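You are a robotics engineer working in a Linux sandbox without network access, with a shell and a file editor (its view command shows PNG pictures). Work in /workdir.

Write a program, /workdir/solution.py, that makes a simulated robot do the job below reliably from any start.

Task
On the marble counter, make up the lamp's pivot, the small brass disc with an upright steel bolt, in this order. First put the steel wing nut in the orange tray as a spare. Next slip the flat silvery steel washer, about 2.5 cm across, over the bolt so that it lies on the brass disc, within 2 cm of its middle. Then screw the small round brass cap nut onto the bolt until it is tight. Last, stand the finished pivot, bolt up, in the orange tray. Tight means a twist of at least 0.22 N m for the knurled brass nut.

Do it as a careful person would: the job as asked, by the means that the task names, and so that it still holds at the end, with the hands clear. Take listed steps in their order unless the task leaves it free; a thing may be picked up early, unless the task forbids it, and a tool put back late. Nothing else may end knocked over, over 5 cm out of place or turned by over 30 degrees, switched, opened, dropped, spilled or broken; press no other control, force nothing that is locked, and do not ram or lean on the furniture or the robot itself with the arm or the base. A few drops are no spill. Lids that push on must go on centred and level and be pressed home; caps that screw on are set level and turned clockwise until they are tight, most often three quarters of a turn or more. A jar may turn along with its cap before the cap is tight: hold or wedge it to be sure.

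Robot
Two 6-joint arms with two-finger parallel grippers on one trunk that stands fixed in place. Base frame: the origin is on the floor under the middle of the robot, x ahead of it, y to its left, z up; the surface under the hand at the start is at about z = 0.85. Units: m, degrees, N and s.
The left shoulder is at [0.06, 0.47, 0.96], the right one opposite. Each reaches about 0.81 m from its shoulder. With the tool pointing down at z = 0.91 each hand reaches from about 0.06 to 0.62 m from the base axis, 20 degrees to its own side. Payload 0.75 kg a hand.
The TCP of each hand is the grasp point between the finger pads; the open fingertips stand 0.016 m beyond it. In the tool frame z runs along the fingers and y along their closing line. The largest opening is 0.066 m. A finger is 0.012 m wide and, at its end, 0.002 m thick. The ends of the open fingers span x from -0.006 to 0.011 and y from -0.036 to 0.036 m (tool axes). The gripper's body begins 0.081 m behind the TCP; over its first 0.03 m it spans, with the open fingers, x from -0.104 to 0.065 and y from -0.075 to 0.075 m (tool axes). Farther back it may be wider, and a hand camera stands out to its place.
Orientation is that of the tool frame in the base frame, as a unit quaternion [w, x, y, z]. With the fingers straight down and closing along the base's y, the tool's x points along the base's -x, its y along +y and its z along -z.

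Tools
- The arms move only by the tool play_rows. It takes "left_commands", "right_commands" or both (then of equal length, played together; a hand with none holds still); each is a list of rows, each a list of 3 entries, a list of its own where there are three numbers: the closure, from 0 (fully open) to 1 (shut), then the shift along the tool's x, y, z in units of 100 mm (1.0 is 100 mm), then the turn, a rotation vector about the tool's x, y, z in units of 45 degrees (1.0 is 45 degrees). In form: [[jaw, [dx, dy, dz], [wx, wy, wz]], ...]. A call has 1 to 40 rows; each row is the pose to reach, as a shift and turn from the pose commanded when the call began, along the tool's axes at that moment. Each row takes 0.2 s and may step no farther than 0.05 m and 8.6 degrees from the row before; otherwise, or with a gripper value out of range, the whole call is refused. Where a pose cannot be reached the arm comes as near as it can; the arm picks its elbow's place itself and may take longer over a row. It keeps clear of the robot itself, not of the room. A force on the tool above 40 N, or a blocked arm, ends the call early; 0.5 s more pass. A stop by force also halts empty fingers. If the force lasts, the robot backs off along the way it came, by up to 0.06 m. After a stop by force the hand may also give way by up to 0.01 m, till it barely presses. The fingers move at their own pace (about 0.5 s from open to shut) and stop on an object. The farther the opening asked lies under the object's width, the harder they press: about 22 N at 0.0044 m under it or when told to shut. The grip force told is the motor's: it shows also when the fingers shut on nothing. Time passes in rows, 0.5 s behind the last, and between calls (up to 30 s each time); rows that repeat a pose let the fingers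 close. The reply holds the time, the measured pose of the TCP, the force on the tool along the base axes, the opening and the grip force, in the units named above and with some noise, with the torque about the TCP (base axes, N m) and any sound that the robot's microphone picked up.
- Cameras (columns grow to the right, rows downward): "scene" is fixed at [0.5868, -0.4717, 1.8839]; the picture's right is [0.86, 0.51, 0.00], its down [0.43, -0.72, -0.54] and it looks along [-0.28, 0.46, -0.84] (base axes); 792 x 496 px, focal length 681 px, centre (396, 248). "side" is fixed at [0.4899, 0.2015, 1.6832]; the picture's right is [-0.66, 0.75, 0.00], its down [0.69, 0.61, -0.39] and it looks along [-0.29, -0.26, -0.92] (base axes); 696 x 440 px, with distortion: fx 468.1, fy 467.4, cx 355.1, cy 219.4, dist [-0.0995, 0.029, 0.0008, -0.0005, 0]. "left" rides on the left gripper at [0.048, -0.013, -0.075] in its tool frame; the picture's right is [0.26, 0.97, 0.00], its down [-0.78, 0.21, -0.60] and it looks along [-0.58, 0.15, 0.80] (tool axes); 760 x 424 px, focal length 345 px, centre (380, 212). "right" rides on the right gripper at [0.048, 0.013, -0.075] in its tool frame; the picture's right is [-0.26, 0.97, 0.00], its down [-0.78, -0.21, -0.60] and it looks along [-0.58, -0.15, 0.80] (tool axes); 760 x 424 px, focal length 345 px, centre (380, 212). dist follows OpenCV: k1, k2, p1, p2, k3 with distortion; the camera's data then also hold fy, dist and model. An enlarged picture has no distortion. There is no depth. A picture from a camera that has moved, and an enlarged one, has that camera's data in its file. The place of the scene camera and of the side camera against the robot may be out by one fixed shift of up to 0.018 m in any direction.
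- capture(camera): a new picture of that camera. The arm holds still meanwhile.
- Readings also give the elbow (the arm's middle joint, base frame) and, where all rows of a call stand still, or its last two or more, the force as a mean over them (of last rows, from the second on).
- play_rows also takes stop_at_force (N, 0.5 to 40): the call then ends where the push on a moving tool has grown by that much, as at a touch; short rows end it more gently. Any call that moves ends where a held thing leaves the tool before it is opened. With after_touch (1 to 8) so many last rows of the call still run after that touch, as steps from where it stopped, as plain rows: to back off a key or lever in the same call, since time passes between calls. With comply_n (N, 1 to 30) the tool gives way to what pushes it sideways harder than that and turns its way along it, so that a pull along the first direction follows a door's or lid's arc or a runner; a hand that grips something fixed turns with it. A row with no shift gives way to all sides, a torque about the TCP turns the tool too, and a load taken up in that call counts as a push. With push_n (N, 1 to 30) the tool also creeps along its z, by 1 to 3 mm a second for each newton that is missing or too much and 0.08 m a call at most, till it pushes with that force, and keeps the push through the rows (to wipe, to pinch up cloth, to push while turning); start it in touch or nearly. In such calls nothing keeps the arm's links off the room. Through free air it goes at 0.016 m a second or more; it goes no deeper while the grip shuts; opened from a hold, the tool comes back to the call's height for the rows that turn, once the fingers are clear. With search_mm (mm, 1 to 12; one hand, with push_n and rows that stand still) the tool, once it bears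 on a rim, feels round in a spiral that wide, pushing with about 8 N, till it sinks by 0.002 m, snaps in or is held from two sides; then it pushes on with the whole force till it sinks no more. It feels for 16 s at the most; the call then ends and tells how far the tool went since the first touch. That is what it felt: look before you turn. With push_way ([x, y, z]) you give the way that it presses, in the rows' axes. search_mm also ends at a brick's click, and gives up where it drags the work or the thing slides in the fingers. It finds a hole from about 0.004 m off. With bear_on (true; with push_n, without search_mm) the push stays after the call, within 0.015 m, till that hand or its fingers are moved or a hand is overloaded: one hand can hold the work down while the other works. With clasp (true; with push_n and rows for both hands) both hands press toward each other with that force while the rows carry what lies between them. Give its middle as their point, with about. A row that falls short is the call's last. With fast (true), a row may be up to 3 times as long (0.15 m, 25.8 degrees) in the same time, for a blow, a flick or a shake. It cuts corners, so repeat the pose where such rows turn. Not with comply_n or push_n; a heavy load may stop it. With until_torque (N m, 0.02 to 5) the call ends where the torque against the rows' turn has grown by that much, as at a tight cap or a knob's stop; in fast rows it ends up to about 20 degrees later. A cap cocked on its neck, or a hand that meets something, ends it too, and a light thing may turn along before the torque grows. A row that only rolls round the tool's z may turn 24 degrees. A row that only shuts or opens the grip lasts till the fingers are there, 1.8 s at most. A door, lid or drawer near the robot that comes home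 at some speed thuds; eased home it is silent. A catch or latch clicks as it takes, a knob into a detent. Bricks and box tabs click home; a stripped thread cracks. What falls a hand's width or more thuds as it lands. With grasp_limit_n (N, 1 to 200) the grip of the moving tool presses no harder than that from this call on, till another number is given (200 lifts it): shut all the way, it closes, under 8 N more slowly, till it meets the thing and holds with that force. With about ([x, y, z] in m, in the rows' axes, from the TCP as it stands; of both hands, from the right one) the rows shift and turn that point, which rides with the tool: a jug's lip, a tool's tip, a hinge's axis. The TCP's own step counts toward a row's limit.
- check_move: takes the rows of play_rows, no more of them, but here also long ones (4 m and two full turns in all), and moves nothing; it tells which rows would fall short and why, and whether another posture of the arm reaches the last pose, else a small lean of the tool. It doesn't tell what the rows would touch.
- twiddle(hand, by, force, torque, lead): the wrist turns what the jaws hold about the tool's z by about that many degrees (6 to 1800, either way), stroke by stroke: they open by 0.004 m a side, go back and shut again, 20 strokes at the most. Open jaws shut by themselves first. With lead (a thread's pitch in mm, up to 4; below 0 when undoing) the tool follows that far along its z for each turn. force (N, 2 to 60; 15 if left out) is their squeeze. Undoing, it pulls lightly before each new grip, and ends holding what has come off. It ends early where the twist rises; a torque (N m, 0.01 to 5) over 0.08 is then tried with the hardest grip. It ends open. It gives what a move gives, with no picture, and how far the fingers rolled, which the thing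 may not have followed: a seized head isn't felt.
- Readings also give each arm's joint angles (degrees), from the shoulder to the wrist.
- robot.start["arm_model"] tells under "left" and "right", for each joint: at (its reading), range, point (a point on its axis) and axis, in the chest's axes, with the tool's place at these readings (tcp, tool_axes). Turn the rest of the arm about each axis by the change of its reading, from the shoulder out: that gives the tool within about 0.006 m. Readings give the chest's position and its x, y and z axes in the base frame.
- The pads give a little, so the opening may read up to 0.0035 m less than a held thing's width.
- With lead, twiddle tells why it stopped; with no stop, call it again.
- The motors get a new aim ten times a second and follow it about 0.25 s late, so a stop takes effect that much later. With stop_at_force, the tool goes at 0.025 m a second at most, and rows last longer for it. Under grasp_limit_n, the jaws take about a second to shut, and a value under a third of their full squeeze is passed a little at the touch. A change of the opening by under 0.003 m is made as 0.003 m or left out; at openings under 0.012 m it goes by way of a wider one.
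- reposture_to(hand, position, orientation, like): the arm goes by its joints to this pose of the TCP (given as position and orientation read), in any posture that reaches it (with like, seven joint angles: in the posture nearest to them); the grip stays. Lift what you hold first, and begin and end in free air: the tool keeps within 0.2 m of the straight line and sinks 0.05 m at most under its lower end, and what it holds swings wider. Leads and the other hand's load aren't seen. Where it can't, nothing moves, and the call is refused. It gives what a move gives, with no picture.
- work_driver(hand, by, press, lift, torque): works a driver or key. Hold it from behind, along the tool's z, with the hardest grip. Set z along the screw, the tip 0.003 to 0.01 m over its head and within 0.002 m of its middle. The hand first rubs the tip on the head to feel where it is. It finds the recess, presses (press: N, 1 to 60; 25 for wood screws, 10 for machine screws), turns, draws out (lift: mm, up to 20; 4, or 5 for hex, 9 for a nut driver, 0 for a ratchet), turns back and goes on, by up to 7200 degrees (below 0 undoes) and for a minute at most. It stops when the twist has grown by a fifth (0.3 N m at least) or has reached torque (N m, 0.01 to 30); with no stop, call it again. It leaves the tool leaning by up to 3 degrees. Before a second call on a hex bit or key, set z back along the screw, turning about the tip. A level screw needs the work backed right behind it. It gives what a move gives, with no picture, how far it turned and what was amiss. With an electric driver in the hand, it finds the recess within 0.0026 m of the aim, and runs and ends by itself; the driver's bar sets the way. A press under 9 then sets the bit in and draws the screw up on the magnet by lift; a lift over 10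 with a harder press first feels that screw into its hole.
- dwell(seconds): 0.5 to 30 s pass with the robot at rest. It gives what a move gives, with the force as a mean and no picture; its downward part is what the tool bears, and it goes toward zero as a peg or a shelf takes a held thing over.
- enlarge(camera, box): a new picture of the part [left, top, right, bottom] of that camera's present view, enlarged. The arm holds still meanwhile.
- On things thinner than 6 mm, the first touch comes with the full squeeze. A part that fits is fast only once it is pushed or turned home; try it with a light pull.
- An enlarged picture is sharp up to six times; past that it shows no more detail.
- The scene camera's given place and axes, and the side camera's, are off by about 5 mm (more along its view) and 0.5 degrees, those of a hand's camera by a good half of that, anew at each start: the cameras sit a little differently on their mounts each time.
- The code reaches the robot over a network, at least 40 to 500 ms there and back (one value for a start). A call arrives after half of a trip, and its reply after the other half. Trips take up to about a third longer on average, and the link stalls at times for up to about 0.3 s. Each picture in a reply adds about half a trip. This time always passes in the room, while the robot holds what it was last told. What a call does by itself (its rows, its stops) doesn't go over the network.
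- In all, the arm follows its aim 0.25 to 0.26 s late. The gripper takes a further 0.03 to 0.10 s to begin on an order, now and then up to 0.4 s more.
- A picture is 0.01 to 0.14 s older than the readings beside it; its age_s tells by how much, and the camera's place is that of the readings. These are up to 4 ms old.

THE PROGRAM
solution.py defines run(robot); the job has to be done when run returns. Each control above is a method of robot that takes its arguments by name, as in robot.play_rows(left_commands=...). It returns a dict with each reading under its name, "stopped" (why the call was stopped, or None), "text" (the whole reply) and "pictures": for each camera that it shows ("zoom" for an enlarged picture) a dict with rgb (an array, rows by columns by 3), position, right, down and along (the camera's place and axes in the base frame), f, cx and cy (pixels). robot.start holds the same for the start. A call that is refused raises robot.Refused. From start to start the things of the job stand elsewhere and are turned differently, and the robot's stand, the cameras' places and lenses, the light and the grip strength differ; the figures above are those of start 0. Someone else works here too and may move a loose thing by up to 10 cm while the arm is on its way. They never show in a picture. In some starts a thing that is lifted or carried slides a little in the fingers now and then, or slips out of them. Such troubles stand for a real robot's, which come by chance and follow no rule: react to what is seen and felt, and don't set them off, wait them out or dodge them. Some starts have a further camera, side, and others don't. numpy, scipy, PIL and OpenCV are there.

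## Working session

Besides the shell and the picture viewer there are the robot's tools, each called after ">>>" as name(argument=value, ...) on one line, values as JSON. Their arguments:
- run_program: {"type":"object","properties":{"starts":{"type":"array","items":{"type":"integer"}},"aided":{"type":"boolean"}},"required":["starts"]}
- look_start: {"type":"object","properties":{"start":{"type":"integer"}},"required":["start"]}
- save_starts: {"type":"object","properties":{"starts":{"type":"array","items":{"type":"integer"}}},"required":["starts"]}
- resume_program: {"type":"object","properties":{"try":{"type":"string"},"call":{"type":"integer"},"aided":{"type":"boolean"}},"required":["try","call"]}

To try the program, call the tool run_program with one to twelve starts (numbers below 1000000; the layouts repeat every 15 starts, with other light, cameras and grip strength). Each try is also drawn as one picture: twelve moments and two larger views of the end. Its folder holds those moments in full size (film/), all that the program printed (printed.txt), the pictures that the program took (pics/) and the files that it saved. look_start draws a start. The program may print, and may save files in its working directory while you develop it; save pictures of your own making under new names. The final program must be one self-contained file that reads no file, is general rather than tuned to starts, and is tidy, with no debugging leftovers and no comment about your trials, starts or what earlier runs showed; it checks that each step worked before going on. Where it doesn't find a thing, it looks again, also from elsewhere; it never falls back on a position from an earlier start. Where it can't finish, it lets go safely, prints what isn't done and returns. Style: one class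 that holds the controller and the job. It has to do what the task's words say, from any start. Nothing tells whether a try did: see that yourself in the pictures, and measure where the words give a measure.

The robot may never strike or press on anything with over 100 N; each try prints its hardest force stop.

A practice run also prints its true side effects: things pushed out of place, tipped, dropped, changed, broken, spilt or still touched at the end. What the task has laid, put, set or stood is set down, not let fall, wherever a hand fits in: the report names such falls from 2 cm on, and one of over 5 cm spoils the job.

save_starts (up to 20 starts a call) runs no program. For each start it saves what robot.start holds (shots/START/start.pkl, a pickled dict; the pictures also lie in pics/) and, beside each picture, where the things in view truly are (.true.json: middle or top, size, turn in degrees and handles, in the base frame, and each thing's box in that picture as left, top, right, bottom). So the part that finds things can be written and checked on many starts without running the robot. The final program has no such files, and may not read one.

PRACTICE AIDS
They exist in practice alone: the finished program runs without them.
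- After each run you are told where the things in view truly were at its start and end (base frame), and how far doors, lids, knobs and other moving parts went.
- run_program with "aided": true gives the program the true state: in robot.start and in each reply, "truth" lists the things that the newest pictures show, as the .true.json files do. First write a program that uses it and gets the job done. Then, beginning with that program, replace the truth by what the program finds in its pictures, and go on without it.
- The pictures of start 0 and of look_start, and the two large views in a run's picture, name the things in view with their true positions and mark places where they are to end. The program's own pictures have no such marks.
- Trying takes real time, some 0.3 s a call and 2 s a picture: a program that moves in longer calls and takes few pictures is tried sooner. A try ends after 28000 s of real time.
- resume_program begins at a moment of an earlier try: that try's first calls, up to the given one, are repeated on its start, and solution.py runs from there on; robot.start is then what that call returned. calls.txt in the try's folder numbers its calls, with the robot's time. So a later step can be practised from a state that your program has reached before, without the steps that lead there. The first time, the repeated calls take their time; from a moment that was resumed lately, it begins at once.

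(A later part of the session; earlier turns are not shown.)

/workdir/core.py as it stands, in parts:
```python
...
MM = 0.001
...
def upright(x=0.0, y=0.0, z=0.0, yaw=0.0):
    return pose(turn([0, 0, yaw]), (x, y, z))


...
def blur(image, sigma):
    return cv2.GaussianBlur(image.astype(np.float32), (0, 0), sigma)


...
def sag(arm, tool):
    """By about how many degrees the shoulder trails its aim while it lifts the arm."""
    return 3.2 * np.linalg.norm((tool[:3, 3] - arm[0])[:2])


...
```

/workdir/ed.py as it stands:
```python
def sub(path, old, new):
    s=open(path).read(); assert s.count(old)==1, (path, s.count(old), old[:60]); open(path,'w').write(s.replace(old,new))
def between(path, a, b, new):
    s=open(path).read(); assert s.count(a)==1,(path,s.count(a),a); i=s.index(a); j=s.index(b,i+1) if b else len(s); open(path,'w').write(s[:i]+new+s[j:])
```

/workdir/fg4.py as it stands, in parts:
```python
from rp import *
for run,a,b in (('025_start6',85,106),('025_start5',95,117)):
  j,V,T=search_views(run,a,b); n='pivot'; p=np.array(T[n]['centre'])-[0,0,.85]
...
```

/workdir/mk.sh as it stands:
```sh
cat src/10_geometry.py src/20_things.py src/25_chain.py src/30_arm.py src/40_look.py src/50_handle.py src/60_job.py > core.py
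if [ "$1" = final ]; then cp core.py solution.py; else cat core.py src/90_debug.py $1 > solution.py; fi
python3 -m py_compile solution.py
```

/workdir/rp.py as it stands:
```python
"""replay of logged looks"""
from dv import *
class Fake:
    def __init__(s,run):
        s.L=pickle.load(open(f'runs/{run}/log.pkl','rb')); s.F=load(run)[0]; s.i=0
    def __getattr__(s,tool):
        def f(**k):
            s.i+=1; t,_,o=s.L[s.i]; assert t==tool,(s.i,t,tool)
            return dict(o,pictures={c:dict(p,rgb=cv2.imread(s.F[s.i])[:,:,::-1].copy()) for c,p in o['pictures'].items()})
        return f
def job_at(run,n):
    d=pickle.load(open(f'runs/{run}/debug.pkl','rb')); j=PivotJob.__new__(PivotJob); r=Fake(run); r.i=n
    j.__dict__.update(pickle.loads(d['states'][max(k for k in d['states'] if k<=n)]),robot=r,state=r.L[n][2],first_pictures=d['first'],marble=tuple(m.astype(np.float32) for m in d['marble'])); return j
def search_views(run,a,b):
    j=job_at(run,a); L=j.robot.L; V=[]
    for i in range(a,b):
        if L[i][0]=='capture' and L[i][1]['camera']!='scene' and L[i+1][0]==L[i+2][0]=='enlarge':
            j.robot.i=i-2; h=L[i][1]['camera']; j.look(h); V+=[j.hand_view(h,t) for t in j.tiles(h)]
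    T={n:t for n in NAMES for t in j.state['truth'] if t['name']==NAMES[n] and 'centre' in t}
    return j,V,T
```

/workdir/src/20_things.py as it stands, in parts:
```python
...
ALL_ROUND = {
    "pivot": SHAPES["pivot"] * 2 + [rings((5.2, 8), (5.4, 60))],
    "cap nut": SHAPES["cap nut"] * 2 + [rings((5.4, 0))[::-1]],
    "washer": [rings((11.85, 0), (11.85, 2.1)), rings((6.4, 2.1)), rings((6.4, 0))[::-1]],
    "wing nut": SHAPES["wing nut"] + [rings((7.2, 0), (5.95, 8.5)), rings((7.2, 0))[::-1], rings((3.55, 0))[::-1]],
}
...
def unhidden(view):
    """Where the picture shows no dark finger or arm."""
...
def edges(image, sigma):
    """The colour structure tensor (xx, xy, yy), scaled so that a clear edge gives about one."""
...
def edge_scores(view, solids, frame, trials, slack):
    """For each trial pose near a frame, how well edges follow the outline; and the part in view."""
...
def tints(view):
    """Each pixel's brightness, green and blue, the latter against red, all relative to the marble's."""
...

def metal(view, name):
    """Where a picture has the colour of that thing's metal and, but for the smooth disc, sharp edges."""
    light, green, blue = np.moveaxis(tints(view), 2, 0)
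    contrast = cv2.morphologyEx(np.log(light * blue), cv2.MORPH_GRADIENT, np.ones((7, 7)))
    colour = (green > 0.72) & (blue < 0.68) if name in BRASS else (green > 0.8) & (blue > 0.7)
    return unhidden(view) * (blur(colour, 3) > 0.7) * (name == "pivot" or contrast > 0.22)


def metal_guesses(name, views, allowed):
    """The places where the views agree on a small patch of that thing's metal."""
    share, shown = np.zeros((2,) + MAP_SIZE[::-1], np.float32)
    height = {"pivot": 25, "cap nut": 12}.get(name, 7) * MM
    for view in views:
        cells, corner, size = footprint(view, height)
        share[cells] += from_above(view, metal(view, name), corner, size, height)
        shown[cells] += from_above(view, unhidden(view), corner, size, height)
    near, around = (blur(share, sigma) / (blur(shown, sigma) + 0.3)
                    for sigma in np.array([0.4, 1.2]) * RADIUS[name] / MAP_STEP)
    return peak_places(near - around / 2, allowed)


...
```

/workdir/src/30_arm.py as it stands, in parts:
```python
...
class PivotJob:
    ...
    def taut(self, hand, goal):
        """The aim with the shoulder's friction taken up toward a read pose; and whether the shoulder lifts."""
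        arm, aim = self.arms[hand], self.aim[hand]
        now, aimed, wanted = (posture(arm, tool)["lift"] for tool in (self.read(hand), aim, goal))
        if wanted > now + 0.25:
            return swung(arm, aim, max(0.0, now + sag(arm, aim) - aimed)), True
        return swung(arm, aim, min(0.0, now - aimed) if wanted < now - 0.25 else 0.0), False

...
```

>>> run_program(starts=[5,6,11,12], aided=true)

```text
start 5: the program ran to its end; ended at 362 s after 293 calls; force stops 1, the hardest at 40 N; side effects: none; picture: runs/026_start5/film.png
truly, at the start (base frame, m): wing nut middle [0.287, 0.005, 0.86], turned -102.0 degrees; orange sponge dish middle [0.417, -0.096, 0.861], turned -82.0 degrees; washer middle [0.444, 0.1, 0.851], turned 129.0 degrees; brass pivot disc middle [0.416, 0.187, 0.88], turned -178.0 degrees; orange sponge dish top [0.417, -0.096, 0.853], turned -82.0 degrees; knurled brass nut middle [0.33, 0.2, 0.859], turned -90.0 degrees; lamp arm middle [0.483, 0.338, 0.882], turned -172.0 degrees; plywood offcut middle [0.303, -0.302, 0.856], turned -90.0 degrees; lamp arm middle [0.473, 0.418, 0.882], turned -166.0 degrees; two-pin lamp plug middle [0.599, 0.256, 0.857], turned -90.0 degrees; brass hub cover middle [0.652, 0.362, 0.913], turned -172.0 degrees; crumpled clear wrapper middle [0.6, 0.083, 0.854]; long brown board middle [0.681, 0.25, 0.877], turned -75.0 degrees; white carrier bag middle [0.435, 0.599, 0.877]; wood block middle [0.666, 0.013, 0.861], turned -90.0 degrees
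truly, at the end (base frame, m): wing nut middle [0.287, 0.005, 0.86], turned -102.0 degrees; orange sponge dish middle [0.417, -0.096, 0.861], turned -82.0 degrees; washer middle [0.449, 0.106, 0.851], turned 128.0 degrees; brass pivot disc middle [0.389, 0.156, 0.88], turned 89.0 degrees; orange sponge dish top [0.417, -0.096, 0.853], turned -82.0 degrees; plywood offcut middle [0.303, -0.302, 0.856], turned -90.0 degrees; knurled brass nut middle [0.33, 0.2, 0.859], turned -90.0 degrees; lamp arm middle [0.473, 0.418, 0.882], turned -166.0 degrees; lamp arm middle [0.483, 0.338, 0.882], turned -172.0 degrees; two-pin lamp plug middle [0.599, 0.256, 0.857], turned -90.0 degrees; brass hub cover middle [0.652, 0.362, 0.913], turned -172.0 degrees; heat gun cord middle [0.279, 0.433, 0.585]
truly, parts that move: mixer tap spout turns from 0 (shut) to 60 (open) degrees: 0 at the start, 0 to 0 on the way, 0 at the end
R tips(298.7 -199.4 165.9) z(0.1 0.6) r-43 lag(0 -2 3) F(10 12 5) w65.9
RuntimeError('the right hand was stopped on its way')
R tips(520.2 -198.4 154.5) z(-2.6 -0.6) r-27 lag(-0 -0 5) F(1 -0 4) w65.9
R tips(251.8 -378.7 156.2) z(-0.9 -0.3) r-20 lag(-2 -1 4) F(10 7 3) w65.9
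pivot piv@(388 88 46) t80 y-66 -> piv@(412 101 18) t117 y-48
Trouble: the pivot is not where it was expected.
Trouble: the pivot is not where it was expected.
Trouble: the left hand was stopped.
Trouble: the pivot has slipped from the fingers.
True piv@(389 156 30) t0 y89

start 6: the program ran to its end; ended at 1194 s after 729 calls; force stops 0; side effects: pivot tipped; picture: runs/026_start6/film.png
truly, at the start (base frame, m): wing nut middle [0.3, 0.063, 0.86], turned -13.0 degrees; orange sponge dish middle [0.413, -0.071, 0.861], turned 72.0 degrees; washer middle [0.284, 0.168, 0.851], turned 144.0 degrees; brass pivot disc middle [0.369, 0.126, 0.88], turned -94.0 degrees; orange sponge dish top [0.413, -0.071, 0.853], turned 72.0 degrees; knurled brass nut middle [0.33, 0.2, 0.859], turned -90.0 degrees; lamp arm middle [0.483, 0.338, 0.882], turned -172.0 degrees; plywood offcut middle [0.303, -0.302, 0.856], turned -90.0 degrees; lamp arm middle [0.473, 0.418, 0.882], turned -166.0 degrees; crumpled clear wrapper middle [0.6, 0.083, 0.854]; two-pin lamp plug middle [0.599, 0.256, 0.857], turned -90.0 degrees; wood block middle [0.666, 0.013, 0.861], turned -90.0 degrees; brass hub cover middle [0.652, 0.362, 0.913], turned -172.0 degrees
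truly, at the end (base frame, m): wing nut middle [0.3, 0.063, 0.86], turned -13.0 degrees; orange sponge dish middle [0.413, -0.071, 0.861], turned 72.0 degrees; washer middle [0.284, 0.168, 0.851], turned 144.0 degrees; brass pivot disc middle [0.385, 0.077, 0.868], turned -119.0 degrees; orange sponge dish top [0.413, -0.071, 0.853], turned 72.0 degrees; plywood offcut middle [0.303, -0.302, 0.856], turned -90.0 degrees; knurled brass nut middle [0.33, 0.2, 0.859], turned -90.0 degrees; lamp arm middle [0.473, 0.418, 0.882], turned -166.0 degrees; lamp arm middle [0.483, 0.338, 0.882], turned -172.0 degrees; white carrier bag middle [0.435, 0.599, 0.877]; two-pin lamp plug middle [0.599, 0.256, 0.857], turned -90.0 degrees; brass hub cover middle [0.652, 0.362, 0.913], turned -172.0 degrees; heat gun middle [0.422, 0.7, 0.881], turned -98.0 degrees; heat gun cord middle [0.279, 0.433, 0.585]
R tips(298.6 -199.4 167.7) z(0.1 0.9) r-50 lag(1 -1 3) F(10 13 5) w65.9
RuntimeError('the right hand was stopped on its way')
R tips(526.9 -199.3 141.7) z(-4.2 -1.4) r-31 lag(0 0 8) F(-11 -6 -2) w65.9
R tips(250.3 -378.3 156.4) z(-0.7 -0.2) r-28 lag(-1 -2 4) F(9 6 4) w65.9
Trouble: the fingers met something over the pivot.
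Trouble: the fingers met something over the pivot.
pivot piv@(384 31 44) t80 y-162 -> piv@(390 14 30) t97 y-145
Trouble: the pivot is not where it was expected.
Trouble: the pivot is nowhere to be seen.
Trouble: the pivot is nowhere to be seen.
Trouble: the pivot is nowhere to be seen.
Trouble: the pivot is nowhere to be seen.
False piv@(385 77 18) t117 y-119

start 11: the program ran to its end; ended at 355 s after 310 calls; force stops 0; side effects: none; picture: runs/026_start11/film.png
truly, at the start (base frame, m): wing nut middle [0.274, 0.145, 0.86], turned -133.0 degrees; orange sponge dish middle [0.361, -0.093, 0.861], turned 9.0 degrees; washer middle [0.315, 0.085, 0.851], turned 63.0 degrees; brass pivot disc middle [0.401, 0.062, 0.88], turned 8.0 degrees; orange sponge dish top [0.361, -0.093, 0.853], turned 9.0 degrees; knurled brass nut middle [0.33, 0.2, 0.859], turned -90.0 degrees; plywood offcut middle [0.303, -0.302, 0.856], turned -90.0 degrees; lamp arm middle [0.483, 0.338, 0.882], turned -172.0 degrees; lamp arm middle [0.473, 0.418, 0.882], turned -166.0 degrees; two-pin lamp plug middle [0.599, 0.256, 0.857], turned -90.0 degrees; crumpled clear wrapper middle [0.6, 0.083, 0.854]; brass hub cover middle [0.652, 0.362, 0.913], turned -172.0 degrees; long brown board middle [0.681, 0.25, 0.877], turned -75.0 degrees; wood block middle [0.666, 0.013, 0.861], turned -90.0 degrees
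truly, at the end (base frame, m): wing nut middle [0.274, 0.145, 0.86], turned -133.0 degrees; orange sponge dish middle [0.361, -0.093, 0.861], turned 9.0 degrees; washer middle [0.315, 0.085, 0.851], turned 63.0 degrees; brass pivot disc middle [0.361, 0.138, 0.88], turned -154.0 degrees; orange sponge dish top [0.361, -0.093, 0.853], turned 9.0 degrees; plywood offcut middle [0.303, -0.302, 0.856], turned -90.0 degrees; knurled brass nut middle [0.33, 0.2, 0.859], turned -90.0 degrees; lamp arm middle [0.473, 0.418, 0.882], turned -166.0 degrees; lamp arm middle [0.483, 0.338, 0.882], turned -172.0 degrees; two-pin lamp plug middle [0.599, 0.256, 0.857], turned -90.0 degrees
truly, parts that move: mixer tap spout turns from 0 (shut) to 60 (open) degrees: 0 at the start, 0 to 0 on the way, 0 at the end
R tips(298.6 -197.5 164.6) z(-0.3 0.4) r-50 lag(0 -3 6) F(10 12 5) w65.9
RuntimeError('the right hand was stopped on its way')
R tips(521.5 -201.5 156.2) z(-2.9 -1.0) r-32 lag(-0 -0 7) F(-10 -6 -1) w65.9
R tips(251.1 -379.7 157.1) z(-0.8 -0.2) r-27 lag(-1 -0 3) F(10 4 2) w65.9
Trouble: the pivot is not where it was expected.
Trouble: the pivot has slipped from the fingers.
pivot piv@(390 88 47) t80 y90 -> piv@(410 103 18) t117 y-172
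Trouble: the pivot is not where it was expected.
Trouble: the pivot is not where it was expected.
Trouble: the pivot has slipped from the fingers.
True piv@(361 138 30) t0 y-154

start 12: the program ran to its end; ended at 444 s after 345 calls; force stops 0; side effects: pivot tipped; picture: runs/026_start12/film.png
truly, at the start (base frame, m): wing nut middle [0.335, 0.047, 0.86], turned 123.0 degrees; orange sponge dish middle [0.412, -0.104, 0.861], turned -177.0 degrees; washer middle [0.284, 0.095, 0.851], turned 66.0 degrees; brass pivot disc middle [0.36, 0.127, 0.88], turned 122.0 degrees; orange sponge dish top [0.412, -0.104, 0.853], turned -177.0 degrees; knurled brass nut middle [0.33, 0.2, 0.859], turned -90.0 degrees; lamp arm middle [0.483, 0.338, 0.882], turned -172.0 degrees; plywood offcut middle [0.303, -0.302, 0.856], turned -90.0 degrees; lamp arm middle [0.473, 0.418, 0.882], turned -166.0 degrees; two-pin lamp plug middle [0.599, 0.256, 0.857], turned -90.0 degrees; crumpled clear wrapper middle [0.6, 0.083, 0.854]; brass hub cover middle [0.652, 0.362, 0.913], turned -172.0 degrees; wood block middle [0.666, 0.013, 0.861], turned -90.0 degrees; long brown board middle [0.681, 0.25, 0.877], turned -75.0 degrees
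truly, at the end (base frame, m): wing nut middle [0.335, 0.047, 0.86], turned 123.0 degrees; orange sponge dish middle [0.412, -0.105, 0.861], turned -177.0 degrees; washer middle [0.284, 0.095, 0.851], turned 66.0 degrees; brass pivot disc middle [0.41, -0.034, 0.868], turned 27.0 degrees; orange sponge dish top [0.412, -0.105, 0.853], turned -177.0 degrees; plywood offcut middle [0.303, -0.302, 0.856], turned -90.0 degrees; knurled brass nut middle [0.33, 0.2, 0.859], turned -90.0 degrees; lamp arm middle [0.473, 0.418, 0.882], turned -166.0 degrees; lamp arm middle [0.483, 0.338, 0.882], turned -172.0 degrees; white carrier bag middle [0.435, 0.599, 0.877]; two-pin lamp plug middle [0.599, 0.256, 0.857], turned -90.0 degrees; brass hub cover middle [0.652, 0.362, 0.913], turned -172.0 degrees; heat gun middle [0.422, 0.7, 0.881], turned -98.0 degrees; heat gun cord middle [0.279, 0.433, 0.585]
R tips(299.1 -200.2 167.1) z(-0.2 0.7) r-52 lag(-0 -1 5) F(11 14 6) w66.0
RuntimeError('the right wrist was stopped')
R tips(304.6 -198.8 167.1) z(-0.0 0.7) r-175 lag(-1 0 0) F(2 2 5) w66.0
R tips(250.6 -378.1 157.2) z(-0.8 -0.5) r-31 lag(-1 -2 4) F(11 8 3) w66.0
Trouble: the fingers met something over the pivot.
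Trouble: the fingers met something over the pivot.
Trouble: the pivot has slipped from the fingers.
Trouble: the pivot is not where it was expected.
pivot piv@(402 -12 46) t80 y30 -> piv@(410 -34 18) t117 y27
Trouble: the pivot is not where it was expected.
Trouble: the fallen pivot is out of reach.
Trouble: the fallen pivot is out of reach.
Trouble: the fallen pivot is out of reach.
Trouble: the fallen pivot is out of reach.
False piv@(410 -34 18) t117 y27
```

```bash
cd /workdir && grep -m1 -B9 "fingers met" runs/026_start12/out.txt | cut -c1-170;  grep -m1 -B6 "fingers met" runs/025_start3/out.txt | cut -c1-170; cat > fg5.py <<'E'
from rp import *
ims=[]
for run,a,b in (('025_start6',85,106),('025_start5',95,117)):
  j,V,T=search_views(run,a,b); n='pivot'; p=np.array(T[n]['centre'])-[0,0,.85]; F=upright(*p[:2])
  for v in sorted(V,key=lambda v:-edge_scores(v,ALL_ROUND[n],F,F[None],MM)[1])[:2]:
    ims+=[cv2.resize(v['rgb'][:,:,::-1],(300,168)),cv2.resize(np.uint8(np.dstack([metal(v,n),unhidden(v)/2,0*metal(v,n)])*255),(300,168))]
cv2.imwrite('v/a.jpg',np.vstack([np.hstack(ims[:4]),np.hstack(ims[4:])]))
E
python3 fg5.py
```

```text
53  sight x1 pivot q0.78/0.38 at(357.3 129.7) moved(0.0 0.0) piv@(360 127 30) t0 y122
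55  settle x2 miss(1.4 1.0 1.3) R tips(354.6 126.4 59.7) z(18.7 33.6) r-10 lag(2 4 11) F(-9 -19 1) w43.9
58  sight x1 pivot q0.76/0.41 at(357.4 129.5) moved(0.0 0.0) piv@(360 127 30) t0 y122
61  settle x3 miss(0.2 0.5 1.4) R tips(361.2 135.8 53.7) z(18.9 34.0) r-9 lag(2 3 12) F(-10 -22 -1) w43.9
64  lower x3 miss(-0.9 0.0 0.5) R tips(362.1 136.1 51.9) z(19.0 33.8) r-10 lag(1 2 9) F(-7 -18 -1) w43.9 
68  settle x4 miss(-0.1 0.1 2.0) R tips(361.5 136.3 53.1) z(18.8 34.0) r-9 lag(1 3 36) F(8 21 -1) w43.9
68  lower x0 miss(-0.2 -0.1 -0.7) R tips(361.5 136.3 53.1) z(18.8 34.0) r-9 lag(1 3 36) F(8 21 -1) w43.9 
76  press x1 -3 R tips(363.1 137.7 56.7) z(19.3 34.5) r-10 lag(1 4 24) F(-6 -15 -4) w43.9
76  lower x8 miss(-2.0 -1.8 -7.7) R tips(363.1 137.7 56.7) z(19.3 34.5) r-10 lag(1 4 24) F(-6 -15 -4) w43.9 
76 ## Trouble: the fingers met something over the pivot.
65  lower x6 miss(-0.8 -0.0 1.4) R tips(449.5 75.4 7.8) z(32.6 20.5) r-45 lag(1 -1 -5) F(-10 -19 2) w25.5 
69  settle x4 miss(-0.3 -0.5 -2.5) R tips(449.3 76.3 14.5) z(33.3 21.0) r-46 lag(-0 2 16) F(11 19 -2) w25.5
75  press x1 -3 R tips(449.7 77.1 16.1) z(33.6 21.1) r-46 lag(1 2 10) F(-2 -4 -2) w25.5
75  lower x6 miss(-1.0 -1.7 -6.9) R tips(449.7 77.1 16.1) z(33.6 21.1) r-46 lag(1 2 10) F(-2 -4 -2) w25.5 
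81  press x1 -3 R tips(452.4 79.7 20.8) z(34.2 21.7) r-45 lag(1 1 2) F(-4 -6 -0) w25.5
81  lower x6 miss(-3.9 -4.8 -14.9) R tips(452.4 79.7 20.8) z(34.2 21.7) r-45 lag(1 1 2) F(-4 -6 -0) w25.5 
81 ## Trouble: the fingers met something over the wing nut.
```

View /workdir/v/a.jpg

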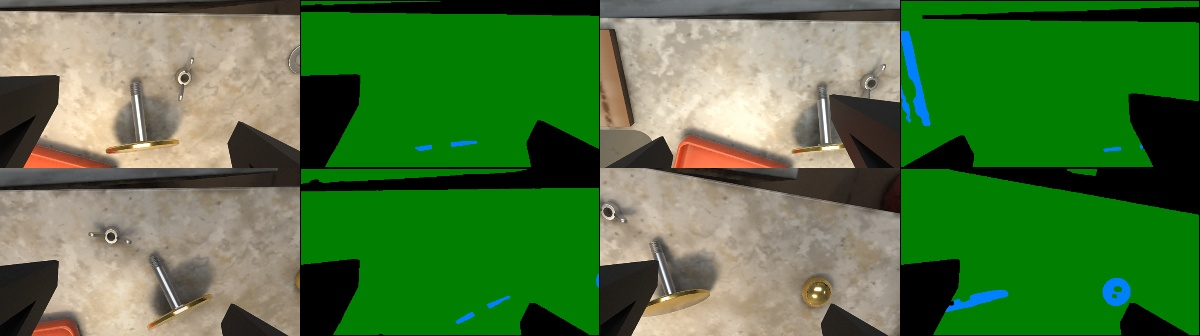

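```bash
cd /workdir && python3 - <<'E'
from ed import *
p='src/20_things.py'
between(p,'def metal(view, name):','def metal_guesses','''def metal(view, name):
    """Where a picture has the colour of that thing's metal and, but for the smooth disc, sharp edges."""
    light, green, blue = np.moveaxis(tints(view), 2, 0)
    sharp = cv2.morphologyEx(np.log(light * blue), cv2.MORPH_GRADIENT, np.ones((7, 7))) > 0.22
    brass, steel = (green > 0.72) & (blue < 0.68), (green > 0.8) & (blue > 0.7)
    shiny = sharp & (blur(brass if name == "cap nut" else steel, 3) > 0.7)
    return unhidden(view) * (shiny | brass if name == "pivot" else shiny)


''')
p='src/30_arm.py'
sub(p,'''        if wanted > now + 0.25:
''','''        least = min(0.25, 0.35 / sag(arm, aim))
        if wanted > now + least:
''')
sub(p,'if wanted < now - 0.25 else','if wanted < now - least else')
E
sh mk.sh; python3 fg4.py
```

```text
[15.  4.] 6  q0.28 s2.8 t11 low1;  q0.25 s2.6 t14 low-5;  q0.74 s3.3 t118 low-3;  q0.53 s3.2 t115 low-2;
[ 21. -81.] 4  q0.19 s2.3 t5 low-4;  q0.19 s2.3 t12 low-4;  q0.55 s3.2 t114 low-3;  q0.56 s3.3 t115 low-1;
[-49. 143.] 2  q0.20 s1.2 t12 low-9;  q0.19 s1.4 t9 low-4;  q0.19 s0.9 t118 low4;  q0.19 s1.2 t113 low-3;
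[182. 117.] 3  q0.11 s1.8 t3 low2;  q0.10 s1.8 t11 low-6;  q0.12 s1.7 t106 low-3;  q0.12 s2.6 t113 low-3;
[18.  2.] 6  q0.19 s2.4 t12 low7;  q0.20 s2.4 t3 low4;  q0.72 s2.9 t118 low-1;  q0.51 s3.1 t117 low-6;
[96. 42.] 6  q0.10 s2.8 t12 low1;  q0.12 s2.8 t24 low-15;  q0.14 s2.7 t113 low1;  q0.16 s2.1 t110 low-11;
[182.  88.] 3  q0.12 s1.6 t5 low-1;  q0.21 s1.5 t36 low-13;  q0.14 s1.5 t110 low-8;  q0.16 s1.4 t105 low3;
[  27. -109.] 4  q0.16 s1.7 t17 low-8;  q0.16 s1.7 t5 low1;  q0.57 s2.2 t110 low-7;  q0.53 s2.2 t113 low-12;
```

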